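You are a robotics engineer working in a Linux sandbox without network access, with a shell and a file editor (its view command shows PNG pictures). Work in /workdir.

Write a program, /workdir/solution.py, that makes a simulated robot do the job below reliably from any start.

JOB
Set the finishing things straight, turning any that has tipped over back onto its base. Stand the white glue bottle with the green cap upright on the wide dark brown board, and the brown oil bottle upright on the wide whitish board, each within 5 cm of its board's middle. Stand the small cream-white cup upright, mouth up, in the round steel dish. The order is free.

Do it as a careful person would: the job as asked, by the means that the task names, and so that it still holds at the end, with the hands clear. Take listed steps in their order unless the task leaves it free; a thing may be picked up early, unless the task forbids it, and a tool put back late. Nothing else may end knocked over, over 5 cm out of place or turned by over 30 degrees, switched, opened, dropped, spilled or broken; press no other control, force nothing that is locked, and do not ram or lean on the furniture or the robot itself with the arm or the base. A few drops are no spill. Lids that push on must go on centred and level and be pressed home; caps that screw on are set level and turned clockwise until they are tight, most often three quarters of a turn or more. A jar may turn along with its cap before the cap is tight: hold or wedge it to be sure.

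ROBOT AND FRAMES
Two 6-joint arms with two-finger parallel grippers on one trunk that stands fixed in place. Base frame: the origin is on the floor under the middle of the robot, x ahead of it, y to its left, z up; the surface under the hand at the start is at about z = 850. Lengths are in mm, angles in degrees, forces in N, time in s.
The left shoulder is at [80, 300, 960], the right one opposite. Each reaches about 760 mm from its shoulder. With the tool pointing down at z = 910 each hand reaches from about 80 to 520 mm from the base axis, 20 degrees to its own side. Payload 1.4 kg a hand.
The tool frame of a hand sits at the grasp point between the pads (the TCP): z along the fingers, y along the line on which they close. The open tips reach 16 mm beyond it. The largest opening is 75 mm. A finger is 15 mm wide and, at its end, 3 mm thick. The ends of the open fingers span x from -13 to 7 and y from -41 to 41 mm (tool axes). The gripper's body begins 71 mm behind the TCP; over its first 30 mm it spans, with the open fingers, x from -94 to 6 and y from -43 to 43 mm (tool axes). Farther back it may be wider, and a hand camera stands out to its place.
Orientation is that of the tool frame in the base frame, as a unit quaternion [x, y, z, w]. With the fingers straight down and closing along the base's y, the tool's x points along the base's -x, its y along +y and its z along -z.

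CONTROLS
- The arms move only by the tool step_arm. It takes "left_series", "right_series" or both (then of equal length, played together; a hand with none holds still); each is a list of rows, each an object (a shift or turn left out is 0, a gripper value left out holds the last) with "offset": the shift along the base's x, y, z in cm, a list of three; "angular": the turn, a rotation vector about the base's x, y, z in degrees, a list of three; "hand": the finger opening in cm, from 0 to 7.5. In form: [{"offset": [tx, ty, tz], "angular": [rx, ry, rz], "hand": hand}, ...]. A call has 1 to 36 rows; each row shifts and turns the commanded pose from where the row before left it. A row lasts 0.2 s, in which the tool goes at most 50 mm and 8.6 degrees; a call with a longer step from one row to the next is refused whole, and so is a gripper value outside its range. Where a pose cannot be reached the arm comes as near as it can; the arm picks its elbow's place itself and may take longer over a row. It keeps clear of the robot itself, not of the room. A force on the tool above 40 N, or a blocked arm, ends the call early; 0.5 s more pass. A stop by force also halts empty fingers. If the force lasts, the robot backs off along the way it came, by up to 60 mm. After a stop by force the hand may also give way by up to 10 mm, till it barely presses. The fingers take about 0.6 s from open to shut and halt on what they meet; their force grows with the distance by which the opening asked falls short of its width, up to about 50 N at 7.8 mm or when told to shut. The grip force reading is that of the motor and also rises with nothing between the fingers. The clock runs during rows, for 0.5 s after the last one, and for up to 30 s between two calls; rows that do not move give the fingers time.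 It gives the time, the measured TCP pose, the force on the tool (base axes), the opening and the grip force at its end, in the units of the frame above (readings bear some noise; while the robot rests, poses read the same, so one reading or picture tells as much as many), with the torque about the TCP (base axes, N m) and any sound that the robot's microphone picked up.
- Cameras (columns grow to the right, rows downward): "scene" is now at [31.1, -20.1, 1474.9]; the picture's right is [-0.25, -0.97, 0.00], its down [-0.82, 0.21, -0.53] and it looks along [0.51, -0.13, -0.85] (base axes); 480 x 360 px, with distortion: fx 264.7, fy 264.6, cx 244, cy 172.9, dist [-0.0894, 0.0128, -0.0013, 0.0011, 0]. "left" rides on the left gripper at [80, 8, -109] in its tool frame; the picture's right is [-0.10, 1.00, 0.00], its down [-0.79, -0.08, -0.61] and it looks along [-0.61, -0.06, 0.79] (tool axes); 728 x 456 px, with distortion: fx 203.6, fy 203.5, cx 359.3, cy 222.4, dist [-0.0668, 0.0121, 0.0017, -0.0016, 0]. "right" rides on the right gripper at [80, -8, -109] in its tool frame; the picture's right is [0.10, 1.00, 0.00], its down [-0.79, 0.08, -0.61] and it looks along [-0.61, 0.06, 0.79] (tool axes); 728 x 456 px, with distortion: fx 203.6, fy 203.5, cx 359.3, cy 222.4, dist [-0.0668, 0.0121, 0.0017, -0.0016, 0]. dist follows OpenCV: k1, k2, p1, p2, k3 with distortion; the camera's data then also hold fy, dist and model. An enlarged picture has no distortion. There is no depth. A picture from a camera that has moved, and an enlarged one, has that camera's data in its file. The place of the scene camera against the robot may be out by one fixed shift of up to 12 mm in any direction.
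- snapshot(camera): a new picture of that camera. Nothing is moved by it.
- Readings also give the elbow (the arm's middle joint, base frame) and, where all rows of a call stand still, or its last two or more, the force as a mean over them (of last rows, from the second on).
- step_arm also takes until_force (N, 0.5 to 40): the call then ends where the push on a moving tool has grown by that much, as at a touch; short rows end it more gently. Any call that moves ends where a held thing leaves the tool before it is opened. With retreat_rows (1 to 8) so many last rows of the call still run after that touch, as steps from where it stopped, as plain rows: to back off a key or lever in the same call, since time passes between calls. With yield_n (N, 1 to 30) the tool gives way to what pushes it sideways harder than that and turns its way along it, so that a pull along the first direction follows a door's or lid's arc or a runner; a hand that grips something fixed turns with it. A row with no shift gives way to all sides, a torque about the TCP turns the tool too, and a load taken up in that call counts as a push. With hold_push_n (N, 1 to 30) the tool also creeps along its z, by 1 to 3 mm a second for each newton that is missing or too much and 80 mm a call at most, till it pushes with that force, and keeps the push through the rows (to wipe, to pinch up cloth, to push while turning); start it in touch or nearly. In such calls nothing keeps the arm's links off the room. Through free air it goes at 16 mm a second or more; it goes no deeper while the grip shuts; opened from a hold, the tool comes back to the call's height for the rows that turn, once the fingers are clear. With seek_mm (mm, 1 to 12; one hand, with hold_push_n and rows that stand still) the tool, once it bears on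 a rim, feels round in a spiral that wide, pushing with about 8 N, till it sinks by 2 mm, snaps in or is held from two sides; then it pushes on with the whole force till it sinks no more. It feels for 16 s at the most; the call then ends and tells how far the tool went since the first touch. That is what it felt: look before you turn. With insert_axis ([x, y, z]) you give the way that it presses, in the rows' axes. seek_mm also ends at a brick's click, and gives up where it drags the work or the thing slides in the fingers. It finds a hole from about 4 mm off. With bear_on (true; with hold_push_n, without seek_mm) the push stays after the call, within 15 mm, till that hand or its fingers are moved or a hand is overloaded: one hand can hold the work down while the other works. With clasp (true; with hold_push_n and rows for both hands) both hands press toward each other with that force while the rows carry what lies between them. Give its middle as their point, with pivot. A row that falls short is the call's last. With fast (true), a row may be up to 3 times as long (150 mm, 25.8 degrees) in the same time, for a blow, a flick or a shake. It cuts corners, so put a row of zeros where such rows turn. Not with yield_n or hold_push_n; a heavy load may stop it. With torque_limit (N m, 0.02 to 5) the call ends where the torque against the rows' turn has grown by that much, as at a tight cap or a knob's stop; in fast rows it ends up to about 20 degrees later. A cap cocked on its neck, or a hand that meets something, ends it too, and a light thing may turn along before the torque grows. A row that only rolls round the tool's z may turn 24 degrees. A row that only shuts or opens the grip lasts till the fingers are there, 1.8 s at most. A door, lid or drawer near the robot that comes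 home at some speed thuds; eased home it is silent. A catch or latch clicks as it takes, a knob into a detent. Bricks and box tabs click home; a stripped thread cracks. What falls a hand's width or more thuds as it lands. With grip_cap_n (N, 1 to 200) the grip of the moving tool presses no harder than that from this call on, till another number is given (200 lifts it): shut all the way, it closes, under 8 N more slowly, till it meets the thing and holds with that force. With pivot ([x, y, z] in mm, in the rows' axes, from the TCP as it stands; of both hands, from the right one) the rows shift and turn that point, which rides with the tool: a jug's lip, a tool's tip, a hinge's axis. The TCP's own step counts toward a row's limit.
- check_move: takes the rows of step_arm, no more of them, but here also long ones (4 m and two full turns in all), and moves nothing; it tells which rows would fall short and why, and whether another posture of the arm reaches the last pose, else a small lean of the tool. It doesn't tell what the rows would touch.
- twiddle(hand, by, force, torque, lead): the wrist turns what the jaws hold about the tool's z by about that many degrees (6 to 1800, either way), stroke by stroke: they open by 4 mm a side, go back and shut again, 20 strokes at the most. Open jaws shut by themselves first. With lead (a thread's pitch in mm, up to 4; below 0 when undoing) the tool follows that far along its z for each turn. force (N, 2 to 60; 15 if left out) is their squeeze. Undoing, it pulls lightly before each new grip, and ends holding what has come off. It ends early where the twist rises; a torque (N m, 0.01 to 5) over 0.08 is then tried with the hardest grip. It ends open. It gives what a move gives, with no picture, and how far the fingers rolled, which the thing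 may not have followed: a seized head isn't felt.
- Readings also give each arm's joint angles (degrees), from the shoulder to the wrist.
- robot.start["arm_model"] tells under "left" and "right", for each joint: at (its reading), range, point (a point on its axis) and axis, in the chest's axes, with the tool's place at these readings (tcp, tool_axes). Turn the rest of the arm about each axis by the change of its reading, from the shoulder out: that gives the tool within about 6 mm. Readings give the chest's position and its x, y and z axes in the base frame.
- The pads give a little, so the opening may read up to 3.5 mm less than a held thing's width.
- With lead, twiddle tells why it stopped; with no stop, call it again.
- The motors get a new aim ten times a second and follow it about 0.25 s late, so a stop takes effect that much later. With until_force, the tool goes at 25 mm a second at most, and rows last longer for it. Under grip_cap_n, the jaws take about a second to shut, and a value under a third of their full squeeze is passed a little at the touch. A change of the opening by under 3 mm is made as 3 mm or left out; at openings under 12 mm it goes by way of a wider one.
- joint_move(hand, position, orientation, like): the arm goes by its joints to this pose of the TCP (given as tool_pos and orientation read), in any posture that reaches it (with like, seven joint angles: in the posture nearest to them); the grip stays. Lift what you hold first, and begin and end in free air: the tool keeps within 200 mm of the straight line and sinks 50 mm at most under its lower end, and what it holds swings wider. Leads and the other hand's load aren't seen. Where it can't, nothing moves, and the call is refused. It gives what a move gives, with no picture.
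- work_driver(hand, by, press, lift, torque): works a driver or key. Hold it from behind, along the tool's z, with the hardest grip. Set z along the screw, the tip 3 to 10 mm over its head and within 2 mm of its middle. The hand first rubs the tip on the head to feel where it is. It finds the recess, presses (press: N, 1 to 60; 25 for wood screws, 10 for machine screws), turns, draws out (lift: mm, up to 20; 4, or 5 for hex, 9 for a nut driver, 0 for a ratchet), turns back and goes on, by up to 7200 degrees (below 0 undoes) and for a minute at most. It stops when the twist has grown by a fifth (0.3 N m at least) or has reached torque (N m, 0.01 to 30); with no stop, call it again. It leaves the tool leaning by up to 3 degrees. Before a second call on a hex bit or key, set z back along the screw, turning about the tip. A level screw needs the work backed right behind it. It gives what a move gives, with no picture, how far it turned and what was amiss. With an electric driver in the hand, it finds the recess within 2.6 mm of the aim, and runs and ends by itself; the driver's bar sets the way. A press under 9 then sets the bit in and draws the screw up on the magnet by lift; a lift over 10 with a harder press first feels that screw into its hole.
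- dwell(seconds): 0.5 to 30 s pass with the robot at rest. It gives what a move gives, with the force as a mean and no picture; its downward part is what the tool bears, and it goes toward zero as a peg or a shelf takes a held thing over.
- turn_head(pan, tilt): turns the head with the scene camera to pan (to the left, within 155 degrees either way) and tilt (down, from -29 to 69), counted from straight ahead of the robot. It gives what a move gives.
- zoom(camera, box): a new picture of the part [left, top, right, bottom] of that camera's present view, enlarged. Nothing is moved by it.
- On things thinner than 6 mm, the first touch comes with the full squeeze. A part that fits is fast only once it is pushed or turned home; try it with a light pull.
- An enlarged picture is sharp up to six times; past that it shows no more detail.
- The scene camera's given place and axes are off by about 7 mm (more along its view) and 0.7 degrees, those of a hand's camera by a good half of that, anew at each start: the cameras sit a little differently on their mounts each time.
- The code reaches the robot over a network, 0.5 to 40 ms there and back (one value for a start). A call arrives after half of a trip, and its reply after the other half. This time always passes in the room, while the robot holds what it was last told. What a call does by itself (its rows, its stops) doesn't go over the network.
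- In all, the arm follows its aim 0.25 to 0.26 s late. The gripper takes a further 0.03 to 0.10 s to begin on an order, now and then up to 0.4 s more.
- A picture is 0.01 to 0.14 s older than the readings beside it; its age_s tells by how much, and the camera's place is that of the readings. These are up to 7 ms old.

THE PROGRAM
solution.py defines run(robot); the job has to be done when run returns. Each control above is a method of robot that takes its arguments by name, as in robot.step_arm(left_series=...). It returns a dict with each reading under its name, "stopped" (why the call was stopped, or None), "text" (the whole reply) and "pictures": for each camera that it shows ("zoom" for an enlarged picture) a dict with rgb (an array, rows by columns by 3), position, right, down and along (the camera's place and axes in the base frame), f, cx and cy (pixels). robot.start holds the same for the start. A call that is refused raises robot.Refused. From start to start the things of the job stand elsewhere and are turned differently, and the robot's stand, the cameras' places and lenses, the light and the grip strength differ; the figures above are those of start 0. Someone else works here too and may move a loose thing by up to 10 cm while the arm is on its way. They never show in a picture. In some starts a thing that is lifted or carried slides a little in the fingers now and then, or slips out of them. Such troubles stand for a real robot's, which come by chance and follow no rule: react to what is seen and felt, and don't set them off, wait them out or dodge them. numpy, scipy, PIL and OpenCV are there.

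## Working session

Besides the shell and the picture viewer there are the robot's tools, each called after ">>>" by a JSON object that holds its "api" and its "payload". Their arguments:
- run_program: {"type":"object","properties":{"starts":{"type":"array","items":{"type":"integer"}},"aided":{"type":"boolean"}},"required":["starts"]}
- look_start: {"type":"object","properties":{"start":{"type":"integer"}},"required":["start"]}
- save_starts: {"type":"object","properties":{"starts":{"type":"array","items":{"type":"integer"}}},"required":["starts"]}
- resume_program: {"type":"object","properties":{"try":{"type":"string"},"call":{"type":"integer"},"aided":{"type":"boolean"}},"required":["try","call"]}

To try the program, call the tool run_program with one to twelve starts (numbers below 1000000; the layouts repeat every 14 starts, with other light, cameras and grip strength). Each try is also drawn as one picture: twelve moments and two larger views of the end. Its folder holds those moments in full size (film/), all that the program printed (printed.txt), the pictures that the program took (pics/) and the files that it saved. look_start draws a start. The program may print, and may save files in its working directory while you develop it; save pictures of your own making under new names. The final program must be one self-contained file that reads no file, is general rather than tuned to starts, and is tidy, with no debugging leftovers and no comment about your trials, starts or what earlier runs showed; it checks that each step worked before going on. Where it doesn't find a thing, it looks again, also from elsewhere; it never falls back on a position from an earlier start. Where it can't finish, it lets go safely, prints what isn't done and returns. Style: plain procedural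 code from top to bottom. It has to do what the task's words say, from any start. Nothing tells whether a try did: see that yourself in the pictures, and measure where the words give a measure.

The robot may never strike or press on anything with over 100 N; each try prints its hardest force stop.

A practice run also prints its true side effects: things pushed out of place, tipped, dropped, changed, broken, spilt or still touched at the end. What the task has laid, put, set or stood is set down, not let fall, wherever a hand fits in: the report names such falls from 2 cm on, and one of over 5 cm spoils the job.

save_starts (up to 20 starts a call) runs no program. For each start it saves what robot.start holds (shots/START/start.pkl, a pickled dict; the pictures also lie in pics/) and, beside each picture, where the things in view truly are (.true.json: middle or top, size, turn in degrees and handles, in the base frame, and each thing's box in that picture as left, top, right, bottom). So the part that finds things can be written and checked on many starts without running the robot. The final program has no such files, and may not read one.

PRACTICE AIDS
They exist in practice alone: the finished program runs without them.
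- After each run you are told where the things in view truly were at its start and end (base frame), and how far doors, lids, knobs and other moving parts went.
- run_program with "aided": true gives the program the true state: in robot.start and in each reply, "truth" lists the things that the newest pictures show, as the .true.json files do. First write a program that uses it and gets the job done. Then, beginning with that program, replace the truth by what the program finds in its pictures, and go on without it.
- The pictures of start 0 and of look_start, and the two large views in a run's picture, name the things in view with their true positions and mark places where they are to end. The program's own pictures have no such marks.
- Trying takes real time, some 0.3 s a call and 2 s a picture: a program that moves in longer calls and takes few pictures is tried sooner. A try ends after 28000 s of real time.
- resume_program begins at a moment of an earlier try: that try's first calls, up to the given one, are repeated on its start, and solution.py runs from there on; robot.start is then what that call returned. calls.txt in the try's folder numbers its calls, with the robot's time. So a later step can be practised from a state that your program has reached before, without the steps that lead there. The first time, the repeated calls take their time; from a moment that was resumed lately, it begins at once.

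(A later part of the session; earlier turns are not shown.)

```bash
cd /workdir; cat src/c_arm.py src/d_finding.py
```

```text
# ---------------------------------------------------------------- the arms

LOWEST = np.array([-120, -88, 22, -88, -88, -118])
HIGHEST = np.array([120, 118, 175, 88, 88, 118])
UPPER_ARM, FOREARM, WRIST_LINK, ELBOW_BEND = 264.0, 252.2, 74.0, 13.76
WRIST_TO_TOOL = np.array([44.0, 0.0, 166.3])


def arm_root(hand):
    return np.array([60.0, -300.0 * SIDE[hand], 960.0]) + RIG["root errors"][hand]


def forward(hand, joints):
    """The tool's pose, and the places of shoulder, elbow and both wrist joints, at these joint angles."""
    yaw, shoulder, elbow, pitch, swing, roll = np.moveaxis(joints + RIG["joint errors"][hand], -1, 0)
    plane = turn(2, yaw)
    places = [arm_root(hand) + 20 * plane[..., 0]]
    slopes = shoulder, shoulder + elbow - ELBOW_BEND, shoulder + elbow + pitch
    for slope, link in zip(slopes, (UPPER_ARM, FOREARM, WRIST_LINK)):
        places.append(places[-1] + link * (plane @ turn(1, slope))[..., 2])
    rotation = plane @ turn(1, slopes[2]) @ turn(0, swing) @ turn(2, roll)
    return (places[-1] + rotation @ WRIST_TO_TOOL, rotation), np.stack(places, -2)


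def inverse(hand, pose):
    """The joint angles for tool poses; for a pose beyond reach, those that come nearest to it."""
    wrist = pose[0] - pose[1] @ WRIST_TO_TOOL - arm_root(hand)
    yaw = np.arctan2(wrist[..., 1], wrist[..., 0])
    local = turn(2, -np.degrees(yaw)) @ pose[1]
    slope = np.arctan2(local[..., 0, 2], local[..., 2, 2]) % (2 * np.pi)
    swing = -np.arcsin(np.clip(local[..., 1, 2], -1, 1))
    roll = np.arctan2(local[..., 1, 0], local[..., 1, 1])
    out = length(wrist[..., :2]) - 20 - WRIST_LINK * np.sin(slope)
    up = wrist[..., 2] - WRIST_LINK * np.cos(slope)
    cosine = (out ** 2 + up ** 2 - UPPER_ARM ** 2 - FOREARM ** 2) / (2 * UPPER_ARM * FOREARM)
    bend = np.arccos(np.clip(cosine, -1, np.cos(np.radians(LOWEST[2] - ELBOW_BEND))))
    shoulder = np.arctan2(out, up) - np.arctan2(FOREARM * np.sin(bend), UPPER_ARM + FOREARM * np.cos(bend))
    elbow = bend + np.radians(ELBOW_BEND)
    joints = np.stack([yaw, shoulder, elbow, slope - shoulder - elbow, swing, roll], -1)
    return np.degrees(joints) - RIG["joint errors"][hand]


def slack(joints):
    """How far the joints are from their limits."""
    return np.minimum(joints - LOWEST, HIGHEST - joints).min(-1)


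def hand_balls(opening):
    """Balls (x, y, z, radius) in the tool frame on the fingers, before their pads, and in the gripper and wrist."""
    rings = np.array([ring for ring, _ in finger(1, opening)])
    levels = (13, 8, 3, -3, -9, -15, -21, -28, -36, -45, -54)
    front, back = (np.transpose([np.interp(levels, rings[:, 0, 2], line) for line in rings[:, corner].T])
                   for corner in (0, 1))
    centres = np.vstack([front, back, (front + back)[6::2] / 2])
    fingers = [(x, side * y, z, 3) for x, y, z in centres for side in (1, -1)]
    pads = [(-3, side * (opening / 2 - 4), z, 5) for z in (9, 1, -7) for side in (1, -1)]
    body = [(x, y, -90, 21) for x in (-13, -44, -75) for y in (-32, 0, 32)]
    camera, wrist = [(80, 0, -115, 28), (38, 0, -125, 25)], [(-44, 0, -130, 44), (-44, 0, -166, 44)]
    return np.array(fingers + pads + body + camera + wrist)


def arm_balls(hand, joints, balls):
    """Centres and radii, in the base frame, of these balls on the tool and of the balls that fill the arm."""
    pose, places = forward(hand, joints)
    shares = np.linspace(0, 1, 5)[:, None]
    links = [places[..., i, None, :] * (1 - shares) + places[..., i + 1, None, :] * shares for i in (0, 1)]
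    return np.concatenate([carry(pose, balls[:, :3])] + links, -2), np.append(balls[:, 3], [48] * 10)


def reading(hand, name):
    return np.array(RIG["readings"][f"{hand}_{name}"], float)


def joints_of(hand):
    """The joint angles as the motors have them."""
    read = reading(hand, "tool_pos"), Rotation.from_quat(reading(hand, "orientation")).as_matrix()
    return inverse(hand, shifted(read, RIG["root errors"][hand])) + RIG["joint errors"][hand]


def tool_pose(hand):
    return forward(hand, joints_of(hand))[0]


def play(hand, rows):
    for first in range(0, len(rows), 36):
        try:
            RIG["readings"] = RIG["robot"].step_arm(**{f"{hand}_series": rows[first:first + 36]})
        except RIG["robot"].Refused as refusal:
            raise RuntimeError(f"a move of the {hand} arm was refused: {refusal}")
        if RIG["readings"]["stopped"]:
            RIG["aims"][hand] = joints_of(hand)
            raise RuntimeError(f"the {hand} arm was stopped: {RIG['readings']['stopped']}")


def steer(hand, aims, pace):
    """Lead the motors' aim along these joint angles at about pace mm a row, easing in and out."""
    aims = np.vstack([RIG["aims"][hand], np.clip(aims, LOWEST, HIGHEST)])
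    (places, rotations), _ = forward(hand, aims)
    efforts = np.maximum(length(np.diff(places, axis=0)), 5 * length(twist(rotations[:-1], rotations[1:])))
    progress = np.append(0, np.cumsum(efforts / pace + 1e-6))
    marks = progress[-1] * (1 - np.cos(np.linspace(0, np.pi, int(progress[-1]) + 3))) / 2
    rows = np.transpose([np.interp(marks, progress, joint) for joint in aims.T])
    (places, rotations), _ = forward(hand, rows - RIG["joint errors"][hand])
    steps = zip(np.diff(places, axis=0) / 10, twist(rotations[:-1], rotations[1:]))
    RIG["aims"][hand] = aims[-1]
    play(hand, [{"offset": shift.tolist(), "angular": turning.tolist()} for shift, turning in steps] + [{}])


def follow(hand, path, pace=18):
    """Run along a finely divided path of joint angles, keeping the lead that the soft joints need over it."""
    catching_up = np.linspace(0, path[0] - joints_of(hand), len(path))
    steer(hand, RIG["aims"][hand] + path - path[0] + catching_up, pace)


def glide(hand, target, pace=8):
    """Move the tool in a straight line from where it is read to the target.

    A loaded arm that sticks for a moment is reported as blocked; that only cuts this move short.
    """
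    start, shares = tool_pose(hand), np.linspace(0, 1, 12)[:, None]
    line = start[0] + shares * (target[0] - start[0]), spin(shares * twist(start[1], target[1])) @ start[1]
    try:
        follow(hand, inverse(hand, line), pace)
    except RuntimeError as trouble:
        if "blocked" not in str(trouble):
            raise


def reach(hand, target, within=1.5, tries=5):
    """Glide to the target, and work off what the soft joints leave of that move."""
    for _ in range(tries):
        if length(target[0] - tool_pose(hand)[0]) > within or length(twist(target[1], tool_pose(hand)[1])) > within:
            glide(hand, target)


def relax(hand):
    """Let the arm neither push nor pull."""
    steer(hand, np.linspace(RIG["aims"][hand], joints_of(hand), 5), 5)


def set_fingers(hand, opening):
    """Move the fingers gently to this opening."""
    now = reading(hand, "opening")
    widths = np.linspace(now, opening, int(abs(opening - now) / 10) + 2)[1:]
    play(hand, [{"hand": float(width / 10)} for width in widths] + [{}] * 2)


def gripping(hand):
    return reading(hand, "grasp_force") > 8 and reading(hand, "opening") > 2


# ---------------------------------------------------------------- finding things with the head camera

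SEARCH_ORDER = {  # nearer things first, each with the least score that counts as found
    "oil bottle": 0.78, "glue bottle": 0.95, "pale board": 0.95, "cup": 0.95, "steel dish": 0.68, "dark board": 0.95,
    "tape roll": 0.85, "tape measure": 0.8, "stamp": 0.58}
WORK_AREA = lattice(range(280, 850, 10), range(-560, 561, 10))


def middle_of(name, pose):
    return pose[0] + pose[1] @ SHAPES[name]["middle"]


def tilt_of(pose):
    return angle(pose[1][:, 2], UP)


def best_of(results):
    """The best of these (score, pose) pairs."""
    return max(results, key=lambda result: result[0], default=(0, None))


def attitudes(name):
    """The ways in which a thing may rest."""
    upright = [np.eye(3)]
    if name in ("glue bottle", "oil bottle"):
        return upright + list(turn(2, np.arange(0, 360, 15)) @ turn(1, 90))
    if name == "cup":
        leaning = [turn(2, np.arange(0, 360, 30)) @ turn(1, tilt) for tilt in (25, 48, 79)]
        return upright + list(np.concatenate(leaning)) + [turn(1, 180)]
    if name in ("steel dish", "tape roll"):
        return upright
    return list(turn(2, np.arange(0, 180, 12)))


def rested(things, name, middles, rotation):
    """Poses of a thing, so turned, that rests on the bench, a board or the dish with its middle over these points."""
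    floors = np.full(len(middles), BENCH)
    for support, (half_length, half_width, top) in SUPPORTS.items():
        if support in things and name in JOBS:
            local = np.abs((middles - things[support][0]) @ things[support][1])
            floors[(local[:, 0] < half_length) & (local[:, 1] < half_width)] = BENCH + top
    places = middles - rotation @ SHAPES[name]["middle"]
    places[:, 2] = floors - min((SHAPES[name]["triangles"] @ rotation[2]).min(), 0)
    return places, np.broadcast_to(rotation, (len(places), 3, 3))


def head_view(points):
    """An enlarged picture from the head camera that holds these points, with the arms masked out."""
    whole = RIG["head"]
    pixels = project(dict(whole, position=whole["position"] + RIG["head shift"]), points)
    size = np.array(whole["rgb"].shape[1::-1])
    half = max((np.ptp(pixels, axis=0) / 2 / size).max(), 0.085) * size
    middle = np.clip((pixels.min(0) + pixels.max(0)) / 2, np.minimum(half, size / 2), np.maximum(size - half, size / 2))
    box = np.concatenate([np.maximum(middle - half, 0), np.minimum(middle + half, size)])
    picture = prepare(dict(RIG["robot"].zoom(camera="scene", box=box.tolist())["pictures"]["zoom"]))
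    picture["position"] = picture["position"] + RIG["head shift"]
    angles = np.arange(13) / 2
    around = np.outer(np.cos(angles), picture["right"]) + np.outer(np.sin(angles), picture["down"])
    for hand in SIDE:
        for centre, radius in zip(*arm_balls(hand, joints_of(hand), hand_balls(reading(hand, "opening")))):
            if (centre - picture["position"]) @ picture["along"] > 2 * radius:
                cover(picture, centre + (1.15 * radius + 8) * around, 0)
    return picture


def close_view(things, name, pose):
    """An enlarged picture of one thing, with what stands before it masked out."""
    picture = head_view(carry(pose, SHAPES[name]["skin"] + 25 * SHAPES[name]["normals"]))
    return masked(picture, things, name)


def masked(picture, things, name):
    """The picture without the other things; for the cup also without the pale board, whose corners resemble it."""
    picture = dict(picture, clear=picture["clear"].copy())
    for other, pose in things.items():
        if (other != name and other not in SUPPORTS) or (name, other) == ("cup", "pale board"):
            points = carry(pose, SHAPES[other]["edges"][0])
            cover(picture, points, np.percentile(ground_range(picture, points), 10))
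    return picture


def fit_at_rest(picture, things, name, pose, blurs):
    """Fit a thing to a picture, sliding it along the line of sight until it rests on what is under it."""
    for stage in np.array_split(blurs, 2):
        lean = 12 if name == "cup" and 5 < tilt_of(pose) < 170 else 0.3
        ray = middle_of(name, pose) - picture["position"]
        rise = rested(things, name, middle_of(name, pose)[None], pose[1])[0][0, 2] - pose[0][2]
        pose = shifted(pose, ray * rise / ray[2])
        pose, edges = fit(picture, SHAPES[name], pose, (20, 20, 0.3), (lean, lean, 15), stage)
    return pose, edges


def candidates(picture, things, name, spots):
    """Poses over these spots that suit the picture, best first, each with its score from edges and colours."""
    guesses = []
    for rotation in attitudes(name):
        poses = rested(things, name, spots, rotation)
        poses = pick(poses, np.argsort(-likeness(picture, name, poses, 30))[:300])
        scores = likeness(picture, name, poses, 200)
        guesses += [(scores[i], pick(poses, i)) for i in np.argsort(-scores)[:100]]
    tried, results = np.empty((0, 9)), []
    for _, guess in sorted(guesses, key=lambda guess: -guess[0]):
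        mark = np.concatenate([middle_of(name, guess) / 18, guess[1][:, 2] / 0.3, guess[1][:, 0] / 0.3])
        if len(tried) < (30 if name in JOBS or name in SUPPORTS else 120) and (length(tried - mark) > 1).all():
            tried = np.vstack([tried, mark])
            pose, edges = fit_at_rest(picture, things, name, guess, (4, 3, 2, 1.5, 1, 1))
            results.append((edges + likeness(picture, name, pick(pose, None), 300)[0], pose))
    return sorted(results, key=lambda result: -result[0])


def measure(picture, things, name, guesses):
    """The best fit of a thing in a close view, from these guesses, with its score from edges and colours.

    The cup's rim looks the same when it leans the other way about the line of sight, so that is tried too.
    The attitude that it is known to have had is given the benefit of the doubt.
    """
    close = close_view(things, name, guesses[0])

    def refit(guess, blurs=(12, 8, 6, 4, 3, 2, 1.5, 1.5)):
        pose, edges = fit_at_rest(close, things, name, guess, blurs)
        return (4 * edges + 2 * likeness(picture, name, pick(pose, None), 300)[0]) / 3, pose

    results = [refit(guess) for guess in guesses]
    if name == "cup":
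        middle, half = middle_of(name, guesses[0]), SHAPES[name]["middle"]
        results += [refit((middle - rotation @ half, rotation)) for rotation in attitudes(name)]
        for hop in range(40):
            place, rotation = best_of(results)[1]
            mouth = place + rotation @ (2 * half)
            flip = spin(hop % 2 * 180 * unit(mouth - close["position"]))
            rotation = spin(5 * RANDOM.normal(size=3)) @ flip @ rotation
            results.append(refit((mouth - rotation @ (2 * half), rotation), (5, 4, 3, 2, 1.5, 1.5)))
        if name in things:
            results.append(refit(things[name]))
            known_axis = things[name][1][:, 2]
            results = [(score + 0.12 * (angle(pose[1][:, 2], known_axis) < 8), pose) for score, pose in results]
    return best_of(results)


def locate(view, things, name):
    """Bring one thing's pose up to date: keep it, find it anew, or strike it out if it is plainly gone."""
    picture, spots, least = masked(view, things, name), WORK_AREA, SEARCH_ORDER[name]
    if name in things:
        place = middle_of(name, things[name])
        points, _ = outline(picture, SHAPES[name], things[name])
        shown = in_view(picture, points, project(picture, points)).mean()
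        pose, edges = fit_at_rest(picture, things, name, things[name], (2, 1.5, 1, 1))
        score = edges + likeness(picture, name, pick(pose, None), 300)[0]
        in_place = length(middle_of(name, pose) - place) < 5 and edges > 0.35 and score > least * (0.5 + 0.5 * shown)
        if in_place or shown < 0.3:
            return
        spots, least = spots[length((spots - place)[:, :2]) < 130], 0.85 * least
    found, results = candidates(picture, things, name, spots), []
    bar = max(least - 0.2, found[0][0] - 0.25)
    while found and found[0][0] > bar and len(results) < 3:
        near = [length(middle_of(name, pose) - middle_of(name, found[0][1])) < 45 for _, pose in found]
        results.append(measure(picture, things, name, [pose for (_, pose), close in zip(found, near) if close][:5]))
        found = [entry for entry, close in zip(found, near) if not close]
    score, pose = best_of(results)
    if score > least:
        things[name] = pose
    elif name in things and shown > 0.8:
        del things[name]


def aim_head(pan, tilt):
    RIG["readings"] = RIG["robot"].turn_head(pan=pan, tilt=tilt)
    RIG["head"] = RIG["robot"].snapshot(camera="scene")["pictures"]["scene"]


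def wide_view():
    view = head_view(np.array([[x, y, z] for x in (330, 800) for y in (-480, 480) for z in (BENCH, BENCH + 100)]))
    weigh_paints(view)
    return view


def look_over(things, names):
    """Bring the poses of these things up to date."""
    view = wide_view()
    for name in names:
        locate(view, things, name)


def survey(things):
    """Look the bench over, and again with the head turned elsewhere while a thing is missing."""
    look_over(things, SEARCH_ORDER)
    for pan, tilt in ((-25, 54), (25, 54), (0, 66), (0, 38)):
        missing = [name for name in SEARCH_ORDER if name not in things]
        if missing:
            aim_head(pan, tilt)
            look_over(things, missing)
            aim_head(0, 50)


def gauge_head_height():
    """Correct the head camera's height by the known size of the boards."""
    view, rises = wide_view(), []
    for name in ("dark board", "pale board"):
        guesses = [pose for _, pose in candidates(view, {}, name, WORK_AREA)[:8]]
        close = close_view({}, name, guesses[0])
        fits = [fit(close, SHAPES[name], shifted(guess, slide * unit(guess[0] - close["position"])),
                    (30, 30, 15), (0.3, 0.3, 5), (10, 8, 6, 4, 3, 2, 1.5, 1.5))
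                for guess in guesses for slide in (-20, 0, 20)]
        pose, edges = max(fits, key=lambda result: result[1])
        if edges > 0.45:
            rises.append(BENCH - pose[0][2])
    RIG["head shift"] = UP * np.mean(rises or [0])


def find_front_edge():
    """How far ahead the bench top begins: nearer than that, the picture turns darker."""
    view, xs = wide_view(), np.arange(500, 150, -4)
    tones = sample(view["tones"], project(view, lattice(xs, range(-400, 401, 20))))
    brightness = np.median(tones[:, 0].reshape(len(xs), -1), 1)
    return xs[np.argmax(brightness < brightness[:10].mean() - 0.15)]


# ---------------------------------------------------------------- measuring with a hand camera

def gauge_hand_camera(hand):
    """Find where a hand's camera sits on its tool by the outline of the fingers."""
    picture = prepare(dict(RIG["robot"].snapshot(camera=hand)["pictures"][hand]))
    fingers = solid(*(finger(side, reading(hand, "opening")) for side in (1, -1)))
    tool = tool_pose(hand)
    fits = [fit(picture, fingers, shifted(tool, 5 * tool[1] @ np.subtract(step, 1)), 4, 0.4, (3, 2, 1.5, 1, 1))
            for step in np.ndindex(3, 3, 3)]
    pose, score = max(fits, key=lambda result: result[1])
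    camera = {key: picture[key] for key in ("position", "right", "down", "along")}
    RIG["mounts"][hand] = placed(camera, invert(pose if score > 0.35 else tool))


def hand_view(hand):
    """A picture from a hand's camera, placed in the tool frame, with the gripper masked out."""
    picture = prepare(dict(RIG["robot"].snapshot(camera=hand)["pictures"][hand], **RIG["mounts"][hand]))
    for side in (1, -1):
        cover(picture, np.concatenate([ring for ring, _ in finger(side, reading(hand, "opening"))]), 0)
    cover(picture, np.array([[x, y, z] for x in (-94, 7) for y in (-62, 62) for z in (-58, -100)], float), 0)
    return picture


def sight(picture, name, expected, shifts, turns, tries):
    """A thing's pose in a hand's picture, within about these shifts and turns of the expected one, and its score.

    Half of the tries start round the expected pose, the others round the best one so far.
    """
    shape, best, most = SHAPES[name], expected, -np.inf
    for number in range(tries):
        around, spread = (expected, 2.6 * number / tries) if number < tries / 2 else (best, 0.5)
        middle = middle_of(name, around)
        ray = unit(middle - picture["position"])
        middle = middle + (spread * RANDOM.normal(size=3) + RANDOM.normal() * ray) * shifts
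        rotation = spin(spread * RANDOM.normal(size=3) * turns) @ around[1]
        guess = middle - rotation @ shape["middle"], rotation
        pose, score = fit(picture, shape, guess, shifts, turns, (8, 6, 4, 3, 2, 1.5, 1.2, 1.2))
        tipping = unit(np.cross(expected[1][:, 2], pose[1][:, 2])) * angle(expected[1][:, 2], pose[1][:, 2])
        shift = middle_of(name, pose) - middle_of(name, expected)
        score -= 0.008 * (length(shift / shifts) ** 2 + length(tipping / turns) ** 2)
        if score > most:
            best, most = (pose[0], spin(tipping) @ expected[1]), score
    return best, most


def rival_sightings(picture, tool, cup):
    """Sightings of the cup with its mouth where it is thought to be, but leaning otherwise."""
    depth = 2 * SHAPES["cup"]["middle"]
    mouth = cup[0] + cup[1] @ depth
    sightings = [sight(picture, "cup", compose(invert(tool), (mouth - rotation @ depth, rotation)), 14, 10, 12)
                 for rotation in attitudes("cup")]
    return [(seen, score) for seen, score in sightings if angle(tool[1] @ seen[1][:, 2], cup[1][:, 2]) > 20]


def sight_bench(hand, things):
    """The tool's true pose, by where its camera sees the things on the bench, and the score of that fit.

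    The guesses are errors of the wrist's joints that leave the tool's place at the arm's home as it is read.
    """
    joints, tool, home = joints_of(hand), tool_pose(hand), RIG["homes"][hand]
    picture = placed(hand_view(hand), tool)
    weigh_paints(picture)
    steps = np.arange(-12, 12.1, 1.5)
    errors = np.array([[0, 0, 0, pitch, swing, roll] for pitch in steps for swing in steps for roll in steps[::2]])
    guesses = shifted(forward(hand, joints + errors)[0], forward(hand, home)[0][0] - forward(hand, home + errors)[0][0])
    moves = compose(tool, invert(guesses))
    colours = sum(likeness(picture, name, compose(moves, pose), 60) for name, pose in things.items())
    points, directions = np.concatenate([outline(picture, SHAPES[name], pose) for name, pose in things.items()], 1)
    facing = picture["position"] - points
    drawing = {"edges": (points, directions, facing, facing, np.ones(len(points), bool)),
               "triangles": np.empty((0, 3, 3)), "middle": picture["position"]}
    fits = [fit(picture, drawing, pick(moves, i), 8, 2, (5, 4, 3, 2, 1.5, 1.2, 1.2)) for i in np.argsort(-colours)[:16]]
    move, score = max(fits, key=lambda result: result[1])
    return compose(invert(move), tool), score
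```

```bash
cd /workdir; cat src/e_planning.py src/f_job.py
```

```text
# ---------------------------------------------------------------- planning

STAND_OFF = 65  # how far from a grip the hand waits and looks
HOVER = 55  # how high over its place a carried thing waits
SAG = 12 * UP  # how much lower than it is read the hand may be
OPENINGS = {"oil bottle": 75, "glue bottle": 75, "cup": 28}
WIDTHS = {"oil bottle": 64, "glue bottle": 60, "cup": 10}  # the most that the fingers span when shut on each
SPINS = turn(2, np.arange(0, 360, 7.5))


def bottle_grips(heights):
    """Grips across a bottle at these heights, each with its cost, as (cost, tool pose in the bottle's frame)."""
    return [(cost + abs(lean - 15) / 30 + roll / 90, (np.array([5.0, 0, height]), turn(1, 90 + lean) @ turn(2, roll)))
            for height, cost in heights.items() for lean in (-10, 0, 6, 12, 18, 24) for roll in (0, 180)]


def cup_grips():
    """Pinches of the cup's wall, leaning along the rim, as (cost, tool pose in the cup's frame)."""
    return [(abs(lean - 15) ** 2 / 1200,
             (np.array([0.0, 40.5 * side, 34]), turn(0, -11 * side) @ turn(1, 180 - lean)))
            for lean in range(-45, 61, 15) for side in (1, -1)]


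GRIPS = {  # a bottle is taken by its cap only where its body is hemmed in
    "oil bottle": bottle_grips({100: 0, 88: 0.6, 110: 0.5, 60: 2, 181: 9}),
    "glue bottle": bottle_grips({86: 0, 96: 0.5, 72: 0.7, 56: 1.5, 32: 2.7, 160: 7}),
    "cup": cup_grips()}


def opening_for(name, grip):
    """How wide the fingers open round a thing; less at a bottle's cap."""
    return 48 if grip[0][2] > 150 else OPENINGS[name]


def obstacles(things, without=None):
    points = [carry(pose, np.vstack([SHAPES[name]["skin"], SHAPES[name]["edges"][0]]))
              for name, pose in things.items() if name != without]
    return cKDTree(np.concatenate(points + [np.zeros((1, 3))]))


def clearance(room, centres, radii):
    """How far each ball is from the bench and the things on it, up to about 40 mm."""
    distances = np.empty(centres.shape[:-1])
    for size in (radii <= 15, radii > 15):
        bound = radii[size].max(initial=0) + 40
        distances[..., size] = room.query(centres[..., size, :], eps=0.1, distance_upper_bound=bound)[0]
    return np.minimum(np.minimum(distances, centres[..., 2] - BENCH) - radii, 40)


def load_balls(name, held):
    """Balls in the tool frame that cover a thing held in this pose."""
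    skin = SHAPES[name]["skin"]
    points = carry(held, skin[np.unique(np.round(skin / 25), axis=0, return_index=True)[1]])
    return np.column_stack([points, np.full(len(points), 4)])


def way_out(name, thing, tool):
    """The direction in which the open fingers leave a thing: out of the cup's mouth, or straight back."""
    return thing[1][..., 2] if name == "cup" else -tool[1][..., 2]


def grip_costs(hand, name, grips, pose, room):
    """For grips of one opening, each spun about the thing's axis in each way: the cost, and the pose so spun."""
    shape = (len(grips), len(SPINS))
    spun = np.broadcast_to(pose[0], shape + (3,)), np.broadcast_to(pose[1] @ SPINS, shape + (3, 3))
    tools = compose(spun, tuple(np.array(part)[:, None] for part in zip(*grips)))
    outward = way_out(name, spun, tools)
    stages = [shifted(tools, shift) for shift in (0, STAND_OFF / 2 * outward, STAND_OFF * outward, HOVER * UP)]
    joints = np.stack([inverse(hand, stage) for stage in stages], 2)
    reached = slack(joints[:, :, :3]).min(-1) > 1
    strain = 1.5 * (np.maximum(1 - np.minimum(slack(joints), joints[..., 2] - 32) / 14, 0) ** 2).sum(-1)
    gaps = clearance(room, *arm_balls(hand, joints[reached][:, :3], hand_balls(opening_for(name, grips[0])))).min(1)
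    tightest = gaps.min(-1)
    crowding = 0.6 * (np.maximum(1 - gaps / 25, 0) ** 2).sum(-1) + 16 * np.maximum(1 - tightest / 8, 0) ** 2
    costs = np.full(shape, np.inf)
    costs[reached] = np.where(tightest > 0.5, crowding + strain[reached], np.inf)
    return costs + (joints[:, :, 0, 4] / 70) ** 2 + (joints[:, :, 0, 5] / 150) ** 2, spun


def goal_places(things, name):
    """Upright poses on a thing's board or in its dish, as (cost, pose)."""
    support = things[JOBS[name]]
    top = SUPPORTS[JOBS[name]][2] + BENCH
    offsets = [(0, 0)] if name == "cup" else [(x, y) for x in (-28, -14, 0, 14, 28) for y in (-20, -10, 0, 10, 20)]
    return [((x / 22) ** 2 + (y / 14) ** 2, (np.append((support[0] + support[1] @ [x, y, 0])[:2], top), np.eye(3)))
            for x, y in offsets]


def spare_places(things, name, origin):
    """Poses on bare bench, near the origin, where a thing can be set down to be gripped anew, as (cost, pose)."""
    others = obstacles(things, name)
    spots = lattice(RIG["front edge"] + np.arange(65, 250, 25), range(-420, 421, 25))
    spots = spots[np.argsort(length(spots - origin))]
    rotations = [np.eye(3)] + ([] if name == "cup" else list(turn(2, [-50, 0, 50]) @ turn(1, 90)))
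    places = []
    for rotation in rotations:
        poses = rested({}, name, spots, rotation)
        points = carry(poses, SHAPES[name]["skin"][:80])
        gaps = np.minimum(others.query(points)[0], points[..., 0] - RIG["front edge"] + 10).min(1)
        places += [(length(poses[0][i] - origin) / 150 + max(60 - gaps[i], 0) / 15, pick(poses, i))
                   for i in np.flatnonzero(gaps > 25)[:40:3]]
    return places


def least_costs(name, places, room):
    """The least cost of having a thing at each place, by hand and by grip."""
    kinds = [[grip for _, grip in kind] for _, kind in groupby(GRIPS[name], lambda entry: opening_for(name, entry[1]))]
    return np.array([[cost + np.concatenate([grip_costs(hand, name, grips, pose, room)[0].min(1) for grips in kinds])
                      for hand in SIDE] for cost, pose in places])


def plan_transfer(things, name):
    """The hand, the tool pose for the grip, and a spare place if the goal needs a second grip."""
    room = obstacles(things, name)
    own = np.array([cost for cost, _ in GRIPS[name]])
    at_start = least_costs(name, [(0, things[name])], room)[0] + own
    at_goal = least_costs(name, goal_places(things, name), room).min(0)
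    totals, spare = at_start + at_goal, None
    if totals.min() > 12:
        places = spare_places(things, name, middle_of(name, things[name]))
        at_spare = least_costs(name, places, room).reshape((-1,) + at_start.shape)
        detours = 3 + at_start + at_spare + (at_spare + at_goal + own).min((1, 2), keepdims=True)
        if detours.min(initial=np.inf) < totals.min():
            best = detours.min((1, 2)).argmin()
            totals, spare = detours[best], places[best]
    if np.isinf(totals.min()):
        raise RuntimeError(f"no grip on the {name} leads to its place")
    side, style = np.unravel_index(totals.argmin(), totals.shape)
    hand, grip = list(SIDE)[side], GRIPS[name][style][1]
    costs, spun = grip_costs(hand, name, [grip], things[name], room)
    return hand, grip, pick(spun, (0, costs.argmin())), spare


def plan_placing(hand, name, held, places, room):
    """The tool pose that sets a thing, held so, on the best of these places; None if none is in reach."""
    options, now = [], tool_pose(hand)
    for cost, pose in places:
        costs, spun = grip_costs(hand, name, [invert(held)], pose, room)
        tools = compose(pick(spun, 0), invert(held))
        changes = length(tools[0] + HOVER * UP - now[0]) + 2 * length(twist(now[1], tools[1]))
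        costs = cost + costs[0] + np.minimum(changes / 40, 1)
        options.append((costs.min(), pick(tools, costs.argmin())))
    cost, tool = min(options, key=lambda option: option[0], default=(np.inf, None))
    return tool if np.isfinite(cost) else None


def plan_path(hand, target, room, load=np.empty((0, 4))):
    """A short, smooth path of joint angles to the target that keeps clear, and its least clearance."""
    start, end = joints_of(hand), np.clip(inverse(hand, target), LOWEST, HIGHEST)
    balls = np.vstack([load, hand_balls(reading(hand, "opening"))])

    def paths(bends, count):
        shares = np.linspace(0, 1, count)[:, None]
        return start + shares * (end - start) + np.sin(np.pi * shares * [1, 2, 3]) @ bends

    def costs(bends):
        joints = paths(bends, 22)
        centres, radii = arm_balls(hand, joints, balls)
        strides = (length(np.diff(centres, axis=1)) ** 2).mean(-1).sum(-1)
        crowding = (np.maximum(32 - clearance(room, centres - SAG, radii).min(-1), 0) ** 2).sum(-1)
        return strides / 20 + crowding + 50 * (np.maximum(3 - slack(joints), 0) ** 2).sum(-1)

    best = mean = np.zeros((3, 6))
    spread = np.outer([14, 7, 4], np.ones(6)) * min(1, np.abs(end - start).max() / 30)
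    for _ in range(16):
        bends = np.concatenate([[best, mean], mean + spread * RANDOM.normal(size=(58, 3, 6))])
        elite = bends[np.argsort(costs(bends))[:10]]
        best, mean, spread = elite[0], elite.mean(0), 0.4 * spread + 0.6 * elite.std(0)
    path = paths(best, 150)
    gaps = clearance(room, *arm_balls(hand, path, balls)).min(-1)
    return path, gaps.min() - min(gaps[0], gaps[-1], 12)


# ---------------------------------------------------------------- the job

def attempt(step, *arguments):
    """Run a step, and tell whether it worked."""
    try:
        step(*arguments)
    except RuntimeError as trouble:
        print(f"Trouble: {trouble}")
        return False
    return True


def travel(hand, target, room, load=np.empty((0, 4))):
    """Go to the target by a clear way; with a load, in legs, since the arm sags differently along the way."""
    for _ in range(3):
        path, margin = plan_path(hand, target, room, load)
        if margin > -4:
            for leg in np.array_split(path, 3 if len(load) and np.ptp(path, axis=0).max() > 15 else 1):
                follow(hand, leg)
            return
    raise RuntimeError(f"no clear way for the {hand} hand")


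def parking_pose(hand):
    return np.array([240.0, -500.0 * SIDE[hand], 1010.0]), turn(2, -48 * SIDE[hand]) @ turn(1, 160)


def park(hand, things):
    """Take the clearest way to the side of the bench."""
    room = obstacles(things)
    for _ in range(3):
        plans = [plan_path(hand, parking_pose(hand), room)]
        while plans[-1][1] < -4 and len(plans) < 3:
            plans.append(plan_path(hand, parking_pose(hand), room))
        if attempt(follow, hand, max(plans, key=lambda plan: plan[1])[0]):
            break
    attempt(relax, hand)


def clear_view(hand):
    """Raise a hand from where it starts, and swing it out of the head camera's way."""
    glide(hand, shifted(tool_pose(hand), 100 * UP), 18)
    follow(hand, np.linspace(joints_of(hand), inverse(hand, parking_pose(hand)), 100))
    set_fingers(hand, 75)


def gauge_arm(hand, things):
    """Learn how far the hand truly lies from where the motors say, by looking at the bench from above."""
    results = []
    for y, heading in ((220, 30), (220, 60), (300, 0)):
        lookout = np.array([330.0, -y * SIDE[hand], 1120.0]), turn(2, heading * SIDE[hand]) @ turn(1, 125)
        travel(hand, lookout, obstacles(things))
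        results.append((*sight_bench(hand, things), joints_of(hand)))
        if results[-1][1] > 0.44:
            break
    tool, score, joints = max(results, key=lambda result: result[1])
    if score > 0.3:
        wrist = (turn(2, joints[0]) @ turn(1, joints[1] + joints[2])).T @ tool[1]
        RIG["joint errors"][hand][3:] = Rotation.from_matrix(wrist).as_euler("YXZ", degrees=True) - joints[3:]
        RIG["root errors"][hand] += tool[0] - forward(hand, joints)[0][0]


def take(hand, things, name, grip, pose):
    """Close in on a thing by the hand camera and grip it; gives its pose in the tool frame."""
    set_fingers(hand, opening_for(name, grip))
    tool = compose(pose, grip)
    travel(hand, shifted(tool, STAND_OFF * way_out(name, pose, tool)), obstacles(things))
    planned = pose
    look_over(things, SEARCH_ORDER)
    if name not in things or length(middle_of(name, things[name]) - middle_of(name, planned)) > 15:
        raise RuntimeError(f"the {name} is no longer where it was")
    if np.isinf(grip_costs(hand, name, [grip], pose, obstacles(things, name))[0][0, 0]):
        raise RuntimeError(f"something is in the way of the grip on the {name}")
    first_turns = 12 if name == "cup" else 5
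    for distance, shifts, turns, tries in ((STAND_OFF, 14, first_turns, 200), (32, 5, 3, 40), (0, 3, 2, 20)):
        picture = hand_view(hand)
        sightings = [sight(picture, name, compose(invert(tool_pose(hand)), pose), shifts, turns, tries)]
        if name == "cup" and distance == STAND_OFF:
            sightings += rival_sightings(picture, tool_pose(hand), pose)
        seen, score = max(sightings, key=lambda sighting: sighting[1])
        if score < 0.38:
            del things[name]
            raise RuntimeError(f"the {hand} hand's camera doesn't see the {name}")
        pose = compose(tool_pose(hand), seen)
        if angle(pose[1][:, 2], planned[1][:, 2]) > 16:
            things[name] = pose
            raise RuntimeError(f"the {name} lies otherwise than it seemed")
        tool = compose(pose, grip)
        reach(hand, shifted(tool, distance * way_out(name, pose, tool)), 3, 3 if distance == 0 else 5)
    if length(tool[0] - tool_pose(hand)[0]) > 8:
        raise RuntimeError(f"the fingers have met something on their way to the {name}")
    reach(hand, tool, 1.5, 3)
    held = compose(invert(tool_pose(hand)), pose)
    set_fingers(hand, 0)
    del things[name]
    if not gripping(hand):
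        raise RuntimeError(f"the {hand} hand has shut on nothing")
    if reading(hand, "opening") > WIDTHS[name] + 0.5:
        raise RuntimeError(f"the {hand} hand has caught more than the {name}")
    return held


def check_hold(hand, name, held):
    """Measure how a thing sits in the fingers now."""
    if not gripping(hand):
        raise RuntimeError(f"the {name} has slipped out of the {hand} hand")
    seen, score = sight(hand_view(hand), name, held, (10, 2, 10), (3, 10, 3), 80)
    return seen if score > 0.3 else held


def lift(hand, name, held, room):
    """Take up a thing's weight, then raise it, edging away from what stands next to it."""
    tool = tool_pose(hand)
    reach(hand, shifted(tool, 8 * UP), 4, 8)
    balls = np.vstack([load_balls(name, held), hand_balls(reading(hand, "opening"))])
    shifts = np.array([[x, y, HOVER] for x in (0, -15, 15) for y in (0, -15, 15)], float)
    joints = inverse(hand, (tool[0] + shifts[:, None] * np.array([[0.5], [1]]), tool[1]))
    gaps = clearance(room, *arm_balls(hand, joints, balls)).min(-1).sum(-1)
    merit = gaps - 0.2 * length(shifts[:, :2]) + 5 * np.minimum(slack(joints).min(-1) - 2, 0)
    reach(hand, shifted(tool, shifts[merit.argmax()]), 6, 3)


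def sight_dish(hand, things, held):
    """Measure the dish past the held cup, so that the arm's own error drops out."""
    picture, tool = hand_view(hand), tool_pose(hand)
    cover(picture, carry(held, SHAPES["cup"]["edges"][0]), 0)
    seen, score = sight(picture, "steel dish", compose(invert(tool), things["steel dish"]), 14, 4, 120)
    if score > 0.35:
        things["steel dish"] = np.append(compose(tool, seen)[0][:2], BENCH), np.eye(3)


def bring(hand, things, name, held, spare):
    """Carry a thing to above its place, looking again at the hold and the place on arrival.

    Gives the hold and the tool pose that sets the thing down.
    """
    origin = middle_of(name, compose(tool_pose(hand), held))
    for _ in range(6):
        room = obstacles(things)
        places = [spare] if spare else goal_places(things, name) if JOBS[name] in things else []
        target = plan_placing(hand, name, held, places, room)
        if target is None:
            target = plan_placing(hand, name, held, spare_places(things, name, origin), room)
            if target is None:
                raise RuntimeError(f"the {name} can't be set down as it is held")
            spare = 0, compose(target, held)
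        above, now = shifted(target, HOVER * UP), tool_pose(hand)
        if length(above[0] - now[0]) < 15 and length(twist(above[1], now[1])) < 6:
            return held, target
        travel(hand, above, room, load_balls(name, held))
        reach(hand, above, 4, 3)
        held = check_hold(hand, name, held)
        things[name] = compose(tool_pose(hand), held)
        look_over(things, [other for other in SEARCH_ORDER if other != name])
        del things[name]
        if name == "cup" and JOBS[name] in things and not spare:
            sight_dish(hand, things, held)
    raise RuntimeError(f"the {name} doesn't stay over its place")


def lower(hand, target):
    """Go down over the target in small steps until the held thing rests, so that the hand no longer follows."""
    lags = [0.0]
    while tool_pose(hand)[0][2] > target[0][2] - 45 and len(lags) < 50:
        height = tool_pose(hand)[0][2]
        step = 7 if height > target[0][2] + 25 else 4
        glide(hand, (np.append(target[0][:2], height - step), target[1]))
        sunk = height - tool_pose(hand)[0][2]
        lags.append(lags[-1] + step - sunk)
        if sunk < 2 and lags[-1] - min(lags[-8:]) > 13 + np.clip(height - target[0][2] - 10, 0, 12):
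            height = tool_pose(hand)[0][2]
            relax(hand)
            if height - tool_pose(hand)[0][2] < 4:
                return
    raise RuntimeError("nothing was felt under the held thing")


def let_go(hand, things, name, held):
    """Open the fingers, centre them round the thing and draw them away."""
    set_fingers(hand, opening_for(name, invert(held)))
    seen, score = sight(hand_view(hand), name, held, 4, 4, 40)
    seen, tool = seen if score > 0.3 else held, tool_pose(hand)
    things[name] = compose(tool, seen)
    if name != "cup":
        at_fingers = seen[0] - seen[1][:, 2] * (seen[0] @ seen[1][:, 2])
        tool = shifted(tool, tool[1][:, 1] * np.clip(at_fingers[1], -6, 6))
        reach(hand, tool, 2, 3)
    for share in (0.3, 0.6, 1):
        glide(hand, shifted(tool, share * STAND_OFF * way_out(name, things[name], tool)))


def give_up(hand, name):
    """Set down what the hand still holds, and back away."""
    if gripping(hand):
        place, rotation = tool_pose(hand)
        attempt(lower, hand, (np.append(place[:2], min(place[2], BENCH + 70)), rotation))
    if reading(hand, "opening") < OPENINGS[name] - 5:
        set_fingers(hand, OPENINGS[name])
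    relax(hand)
    tool = tool_pose(hand)
    glide(hand, shifted(tool, -50 * tool[1][:, 2]))


def move(hand, things, name, grip, pose, spare):
    """Take a thing and set it down; after a mere stop of the arm, the thing is lifted and brought again."""
    held = take(hand, things, name, grip, pose)
    for last_try in (False, False, True):
        try:
            lift(hand, name, held, obstacles(things))
            held, target = bring(hand, things, name, check_hold(hand, name, held), spare)
            lower(hand, target)
            break
        except RuntimeError as trouble:
            if last_try or not gripping(hand) or "left the tool" in str(trouble):
                raise
            print(f"Trouble: {trouble}")
    let_go(hand, things, name, held)


def transfer(things, name):
    """Move a thing to its place, or to a spare place from which it can be gripped better.

    What is glimpsed past the arm after a failure serves only to get the arm out of the way.
    """
    hand, grip, pose, spare = plan_transfer(things, name)
    if attempt(move, hand, things, name, grip, pose, spare):
        park(hand, things)
    else:
        attempt(give_up, hand, name)
        glimpsed = dict(things)
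        look_over(glimpsed, SEARCH_ORDER)
        park(hand, {name: pose, **glimpsed})


def stands_right(things, name):
    if name not in things or JOBS[name] not in things:
        return False
    offset = length((things[name][0] - things[JOBS[name]][0])[:2])
    return tilt_of(things[name]) < 8 and offset < (28 if name == "cup" else 43)


def run(robot):
    RIG.update({"robot": robot, "readings": robot.start, "head shift": np.zeros(3), "mounts": {}})
    RIG["root errors"] = {hand: np.zeros(3) for hand in SIDE}
    RIG["joint errors"] = {hand: np.zeros(6) for hand in SIDE}
    RIG["homes"] = {hand: joints_of(hand) for hand in SIDE}
    RIG["aims"] = dict(RIG["homes"])
    for hand in SIDE:
        attempt(clear_view, hand)
        gauge_hand_camera(hand)
    aim_head(0, 50)
    gauge_head_height()
    RIG["front edge"] = find_front_edge()
    things = {}
    survey(things)
    if not things:
        print("Not done: nothing was found on the bench.")
        return
    for hand in SIDE:
        attempt(gauge_arm, hand, things)
        park(hand, things)

    tries = dict.fromkeys(JOBS, 0)
    while True:
        open_jobs = [name for name in JOBS if not stands_right(things, name)]
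        doable = [name for name in open_jobs if name in things and JOBS[name] in things and tries[name] < 9]
        if not doable:
            break
        name = min(doable, key=lambda job: tries[job] // 3)
        tries[name] += 1
        if not attempt(transfer, things, name):
            del things[name]
        survey(things)

    for name in open_jobs:
        print(f"Not done: the {name} does not stand on the {JOBS[name]}.")
    if not open_jobs:
        print("Both bottles and the cup stand upright on their places.")
```

```bash
cd /workdir; cat dev/v6.py; cat dev/v4.py; cat src/z_dev.py
```

```text
exec(open('/workdir/dev/v4.py').read().split("\nif __name__")[0])
D=pickle.load(open(f'/workdir/dev/set{sys.argv[1]}.pkl','rb'))
base=open('/workdir/src/b_seeing.py').read(); base=base[base.index('def weigh_paints'):base.index('def outline')]
VAR=eval(open('/workdir/dev/var.txt').read())
for a,(v,things,T) in D.items():
    row=[]
    for tag,reps in VAR.items():
        src=base
        for x,y in reps: assert x in src; src=src.replace(x,y)
        exec(src); weigh_paints(v); n='stamp'; pic=masked(v,things,n)
        off=np.median([things[k][0]-T[k][0] for k in things if k in SUPPORTS or 'tape' in k],0)
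        c=candidates(pic,things,n,WORK_AREA); d=np.array([length(p[0]-T[n][0]-off) for _,p in c]); sc=np.array([s for s,_ in c])
        good=d<25; t=sc[good].max(initial=0); row.append('%s %.2f/%.2f%s'%(tag,t,sc[d>45].max(initial=0),' ' if t>sc[d>45].max(initial=0) else '*'))
    print('%-6s'%a,' | '.join(row),flush=True)
exec(open('/workdir/dev/v1.py').read().split("if __name__")[0])
_o=open('/workdir/src_v5/b_seeing.py').read(); exec(_o[_o.index('def weigh_paints'):_o.index('def likeness')].replace('def weigh_paints','def weigh_old'))
def shot(s):
    st=pickle.load(open(f'/workdir/shots/{s}/start.pkl','rb')); RIG['readings']=st
    p=prepare(dict(st['pictures']['scene'])); a=np.arange(13)/2
    around=np.outer(np.cos(a),p['right'])+np.outer(np.sin(a),p['down'])
    for h in SIDE:
        for c,r in zip(*arm_balls(h,joints_of(h),hand_balls(75))):
            if (c-p['position'])@p['along']>2*r: cover(p,c+(1.15*r+8)*around,0)
    return p
def runview(s):
    d=sorted(glob.glob(f'/workdir/runs/*_start{s}/pics/013_zoom.png'))[-1]
    return prepare(load(d))
def scores(v,T):
    out={}; things={}
    for n in SEARCH_ORDER:
        pic=masked(v,things,n); c=candidates(pic,things,n,WORK_AREA)
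        d=np.array([length(middle_of(n,p)-middle_of(n,T[n])) for _,p in c]); sc=np.array([s for s,_ in c])
        good=d<50
        if good.any():
            i=np.flatnonzero(good)[0]; things[n]=c[i][1]
            out[n]=(sc[i],likeness(pic,n,pick(c[i][1],None),300)[0],sc[~good].max(initial=-1))
        else: out[n]=(-1,-1,sc.max())
    return out
def line(o): return ' | '.join('%5.2f %5.2f %5.2f'%v for v in o.values())
if __name__=='__main__':
    for a in sys.argv[2:]:
        s=int(a[1:]); v=(shot if a[0]=='s' else runview)(s); T=truth_of(s%14)
        for tag,f in (('old',weigh_old),('new',weigh_paints)):
            if tag in sys.argv[1]:
                f(v); print('%-6s'%a,tag,line(scores(v,T)),flush=True)


# ================================================================ DEV HARNESS
import pickle as _pk, time as _tm, sys as _sys, traceback as _tb
np.set_printoptions(suppress=True, linewidth=220, precision=1)
_LOG = []
_TR = {}
_TN = {'glue bottle': 'glue bottle', 'oil bottle': 'oil bottle', 'oil dish': 'cup', 'steel parts dish': 'steel dish', 'duct tape': 'tape roll',
       'walnut board': 'dark board', 'ash board': 'pale board', 'tape measure': 'tape measure', 'rubber stamp': 'stamp'}
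_OUT = open('dev.txt', 'w')
def _p(*a):
    print('[%5.1f]' % RIG['readings'].get('time_s', 0), *a, file=_OUT); _OUT.flush()
def _truth(n):
    t = _TR.get(n)
    return (np.array(t['centre']), t['tilt']) if t else None
class _Proxy:
    def __init__(self, r):
        self._r = r; self.start = r.start; self.Refused = r.Refused; self.n = 0
    def __getattr__(self, k):
        f = getattr(self._r, k)
        def call(**kw):
            r = f(**kw); self.n += 1
            for t in r.get('truth') or []:
                if t['name'] in _TN and 'centre' in t:
                    n = _TN[t['name']]
                    if n in _TR and length(np.subtract(t['centre'], _TR[n]['centre'])) > 3: _p('      ~~ truth', n, _TR[n]['centre'], '->', t['centre'], 'tilt', t.get('tilt'), 'call', self.n)
                    _TR[n] = t
            if k == 'step_arm' and (r['stopped'] or 'reach' in r['text'] or 'sound' in r['text'].lower() or 'heard' in r['text'].lower()):
                _p('  !! call', self.n, r['stopped'], '|', ' '.join(l for l in r['text'].split('\n') if not l.startswith(('left_', 'right_', 'chest', 'head', 'time')))[:300])
            return r
        return call
def _wrap(name, after, before=None):
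    f = globals()[name]
    def g(*a, **k):
        t = _tm.process_time()
        b = before(*a, **k) if before else None
        r = f(*a, **k)
        after(r, _tm.process_time() - t, b, *a, **k)
        return r
    globals()[name] = g
_last = {}
def _slim(c): return {k: v for k, v in c.items() if k not in ('tones', 'votes', 'clear')} | {'clear8': (c['clear'] > 0)}
_wrap('hand_view', lambda r, t, b, *a: _last.update(hand=r))
_wrap('head_view', lambda r, t, b, *a: _last.update(head=r))
_wrap('hand_view', lambda r, t, b, h: _last.update(side=h))
def _a_sight(res, t, b, c, name, expected, *a):
    if a[2] == 12: return
    hand = _last['side']; tool = tool_pose(hand); r, sc = res
    _LOG.append(('sight', dict(call=RIG['robot'].n, pic=_slim(c), name=name, expected=expected, seen=r, score=sc, tool=tool, args=a, hand=hand, opening=reading(hand, 'opening'), truth=_truth(name))))
    w = compose(tool, r); tr = _truth(name)
    _p('  sight #%d' % (len(_LOG) - 1), name, 'sc %.2f' % sc, 'd', middle_of(name, r) - middle_of(name, expected), 'rot', twist(expected[1], r[1]), 'world', middle_of(name, w), 'tilt %.1f' % tilt_of(w),
       ('err %s ttilt %s' % (middle_of(name, w) - tr[0], tr[1])) if tr else '', 'open %.1f' % reading(hand, 'opening'), 'g %.0f' % reading(hand, 'grasp_force'))
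_wrap('sight', _a_sight)
_wrap('rival_sightings', lambda r, t, b, p, tool, cup: _p('  rival best %.2f' % max(s for _, s in r), 'tilt %.0f' % tilt_of(compose(tool, max(r, key=lambda x: x[1])[0]))))
def _a_cand(r, t, b, picture, things, name, spots):
    far = [x for x in r if length(middle_of(name, x[1]) - middle_of(name, r[0][1])) > 40]
    _p('  search', name, '%.2f' % r[0][0], 'next %.2f' % (far[0][0] if far else -1), middle_of(name, r[0][1]), 'tilt %.0f' % tilt_of(r[0][1]), '%.1fs' % t)
_wrap('candidates', _a_cand)
def _a_measure(res, t, b, picture, things, name, guesses):
    tr = _truth(name); sc, r = res; col = likeness(picture, name, pick(r, None), 300)[0]
    _LOG.append(('measure', dict(call=RIG['robot'].n, pic=_slim(_last['head']), name=name, seen=r, score=sc, colour=col, guesses=guesses, things=dict(things), truth=tr)))
    _p('  measure #%d' % (len(_LOG) - 1), name, 'sc %.2f (%.2f+%.2f)' % (sc, (3 * sc - 2 * col) / 4, col), middle_of(name, r), 'tilt %.0f' % tilt_of(r), ('err %s ttilt %s' % (middle_of(name, r) - tr[0], tr[1])) if tr else '')
_wrap('measure', _a_measure)
def _a_weigh(r, t, b, picture): _last.update(wide=picture)
_wrap('weigh_paints', _a_weigh)
def _a_look(r, t, b, things, names):
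    _LOG.append(('look', dict(call=RIG['robot'].n, pic=_slim(_last['wide']), before=b, things=dict(things), names=list(names), truth=dict(_TR))))
    _p('look #%d' % (len(_LOG) - 1), 'missing', [n for n in names if n not in things], '%.1fs' % t)
_wrap('look_over', _a_look, lambda things, names: dict(things))
_wrap('gauge_head_height', lambda r, t, b: _p('head shift', RIG['head shift']))
_wrap('sight_bench', lambda r, t, b, hand, things: _p('  bench', hand, 'sc %.2f' % r[1], r[0][0] - tool_pose(hand)[0], twist(tool_pose(hand)[1], r[0][1])))
_wrap('gauge_arm', lambda r, t, b, hand, things: _p('arm', hand, RIG['joint errors'][hand][3:], RIG['root errors'][hand]))
_wrap('gauge_hand_camera', lambda r, t, b, h: _p('mount', h, RIG['mounts'][h]['position']))
_wrap('plan_transfer', lambda r, t, b, things, name: _p('PLAN', name, r[0], r[1][0], 'lean %.0f' % (angle(r[1][1][:, 2], UP) - 90), 'q', inverse(r[0], compose(r[2], r[1])).round(), 'spare' if r[3] else '', r[3][1][0] if r[3] else '', '%.1fs' % t, 'call', RIG['robot'].n))
_wrap('plan_placing', lambda r, t, b, hand, name, held, places, room: _p('  placing', None if r is None else (compose(r, held)[0], inverse(hand, r).round()), '%.1fs' % t))
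_wrap('plan_path', lambda r, t, b, hand, target, *a: _p('  path to', target[0], 'margin %.0f' % r[1], 'top %.0f' % forward(hand, r[0])[0][0][:, 2].max(), '%.1fs' % t))
_wrap('reach', lambda r, t, b, hand, target, *a: _p('  reach', RIG['robot'].n - b, 'calls ->', tool_pose(hand)[0] - target[0], twist(target[1], tool_pose(hand)[1]), 'F', reading(hand, 'wrist_force'), 'lag', RIG['aims'][hand] - joints_of(hand)), lambda *a: RIG['robot'].n)
def _a_follow(r, t, b, hand, path, *a):
    if np.ptp(path, axis=0).max() > 8 and not a: _p('    leg err', tool_pose(hand)[0] - forward(hand, path[-1])[0][0])
    _last.setdefault('steps', []).append('%.1f/%.0f' % (b - tool_pose(hand)[0][2], reading(hand, 'wrist_force')[2]))
_wrap('follow', _a_follow, lambda hand, *a: tool_pose(hand)[0][2])
_wrap('relax', lambda r, t, b, hand: _last.setdefault('steps', []).append('relax %s' % (tool_pose(hand)[0] - b)), lambda hand: tool_pose(hand)[0])
def _a_lower(r, t, b, hand, target, *a): _p('  lowered to', tool_pose(hand)[0] - target[0], twist(target[1], tool_pose(hand)[1]), ' '.join(_last.pop('steps', [])))
_wrap('lower', _a_lower, lambda *a: _last.pop('steps', None))
_wrap('set_fingers', lambda r, t, b, hand, o: _p('  fingers', o, reading(hand, 'opening'), 'g', reading(hand, 'grasp_force'), 'moved', tool_pose(hand)[0] - b), lambda hand, o: tool_pose(hand)[0])
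def _a_clear(r, t, b, hand):
    if RIG['robot'].start['time_s'] > 1: RIG['homes'][hand] = np.array([0, 26.5, 93, 60, 0, 0.])
_wrap('clear_view', _a_clear)
_wrap('find_front_edge', lambda r, t, b: _p('front edge', r))
_print = print
def print(*a, **k):
    if 'file' not in k: _print('[%5.1f]' % RIG['readings'].get('time_s', 0), '>>>', *a, 'call', RIG['robot'].n, file=_OUT)
    _print(*a, **k)
_run = run
def run(robot):
    t = _tm.process_time()
    try:
        _run(_Proxy(robot))
    except Exception:
        _print(_tb.format_exc(), file=_OUT); _print(_tb.format_exc()[-600:])
    _p('END cpu %.0f' % (_tm.process_time() - t), 'calls', RIG['robot'].n)
    _pk.dump(_LOG, open('log.pkl', 'wb')); _OUT.close()
```

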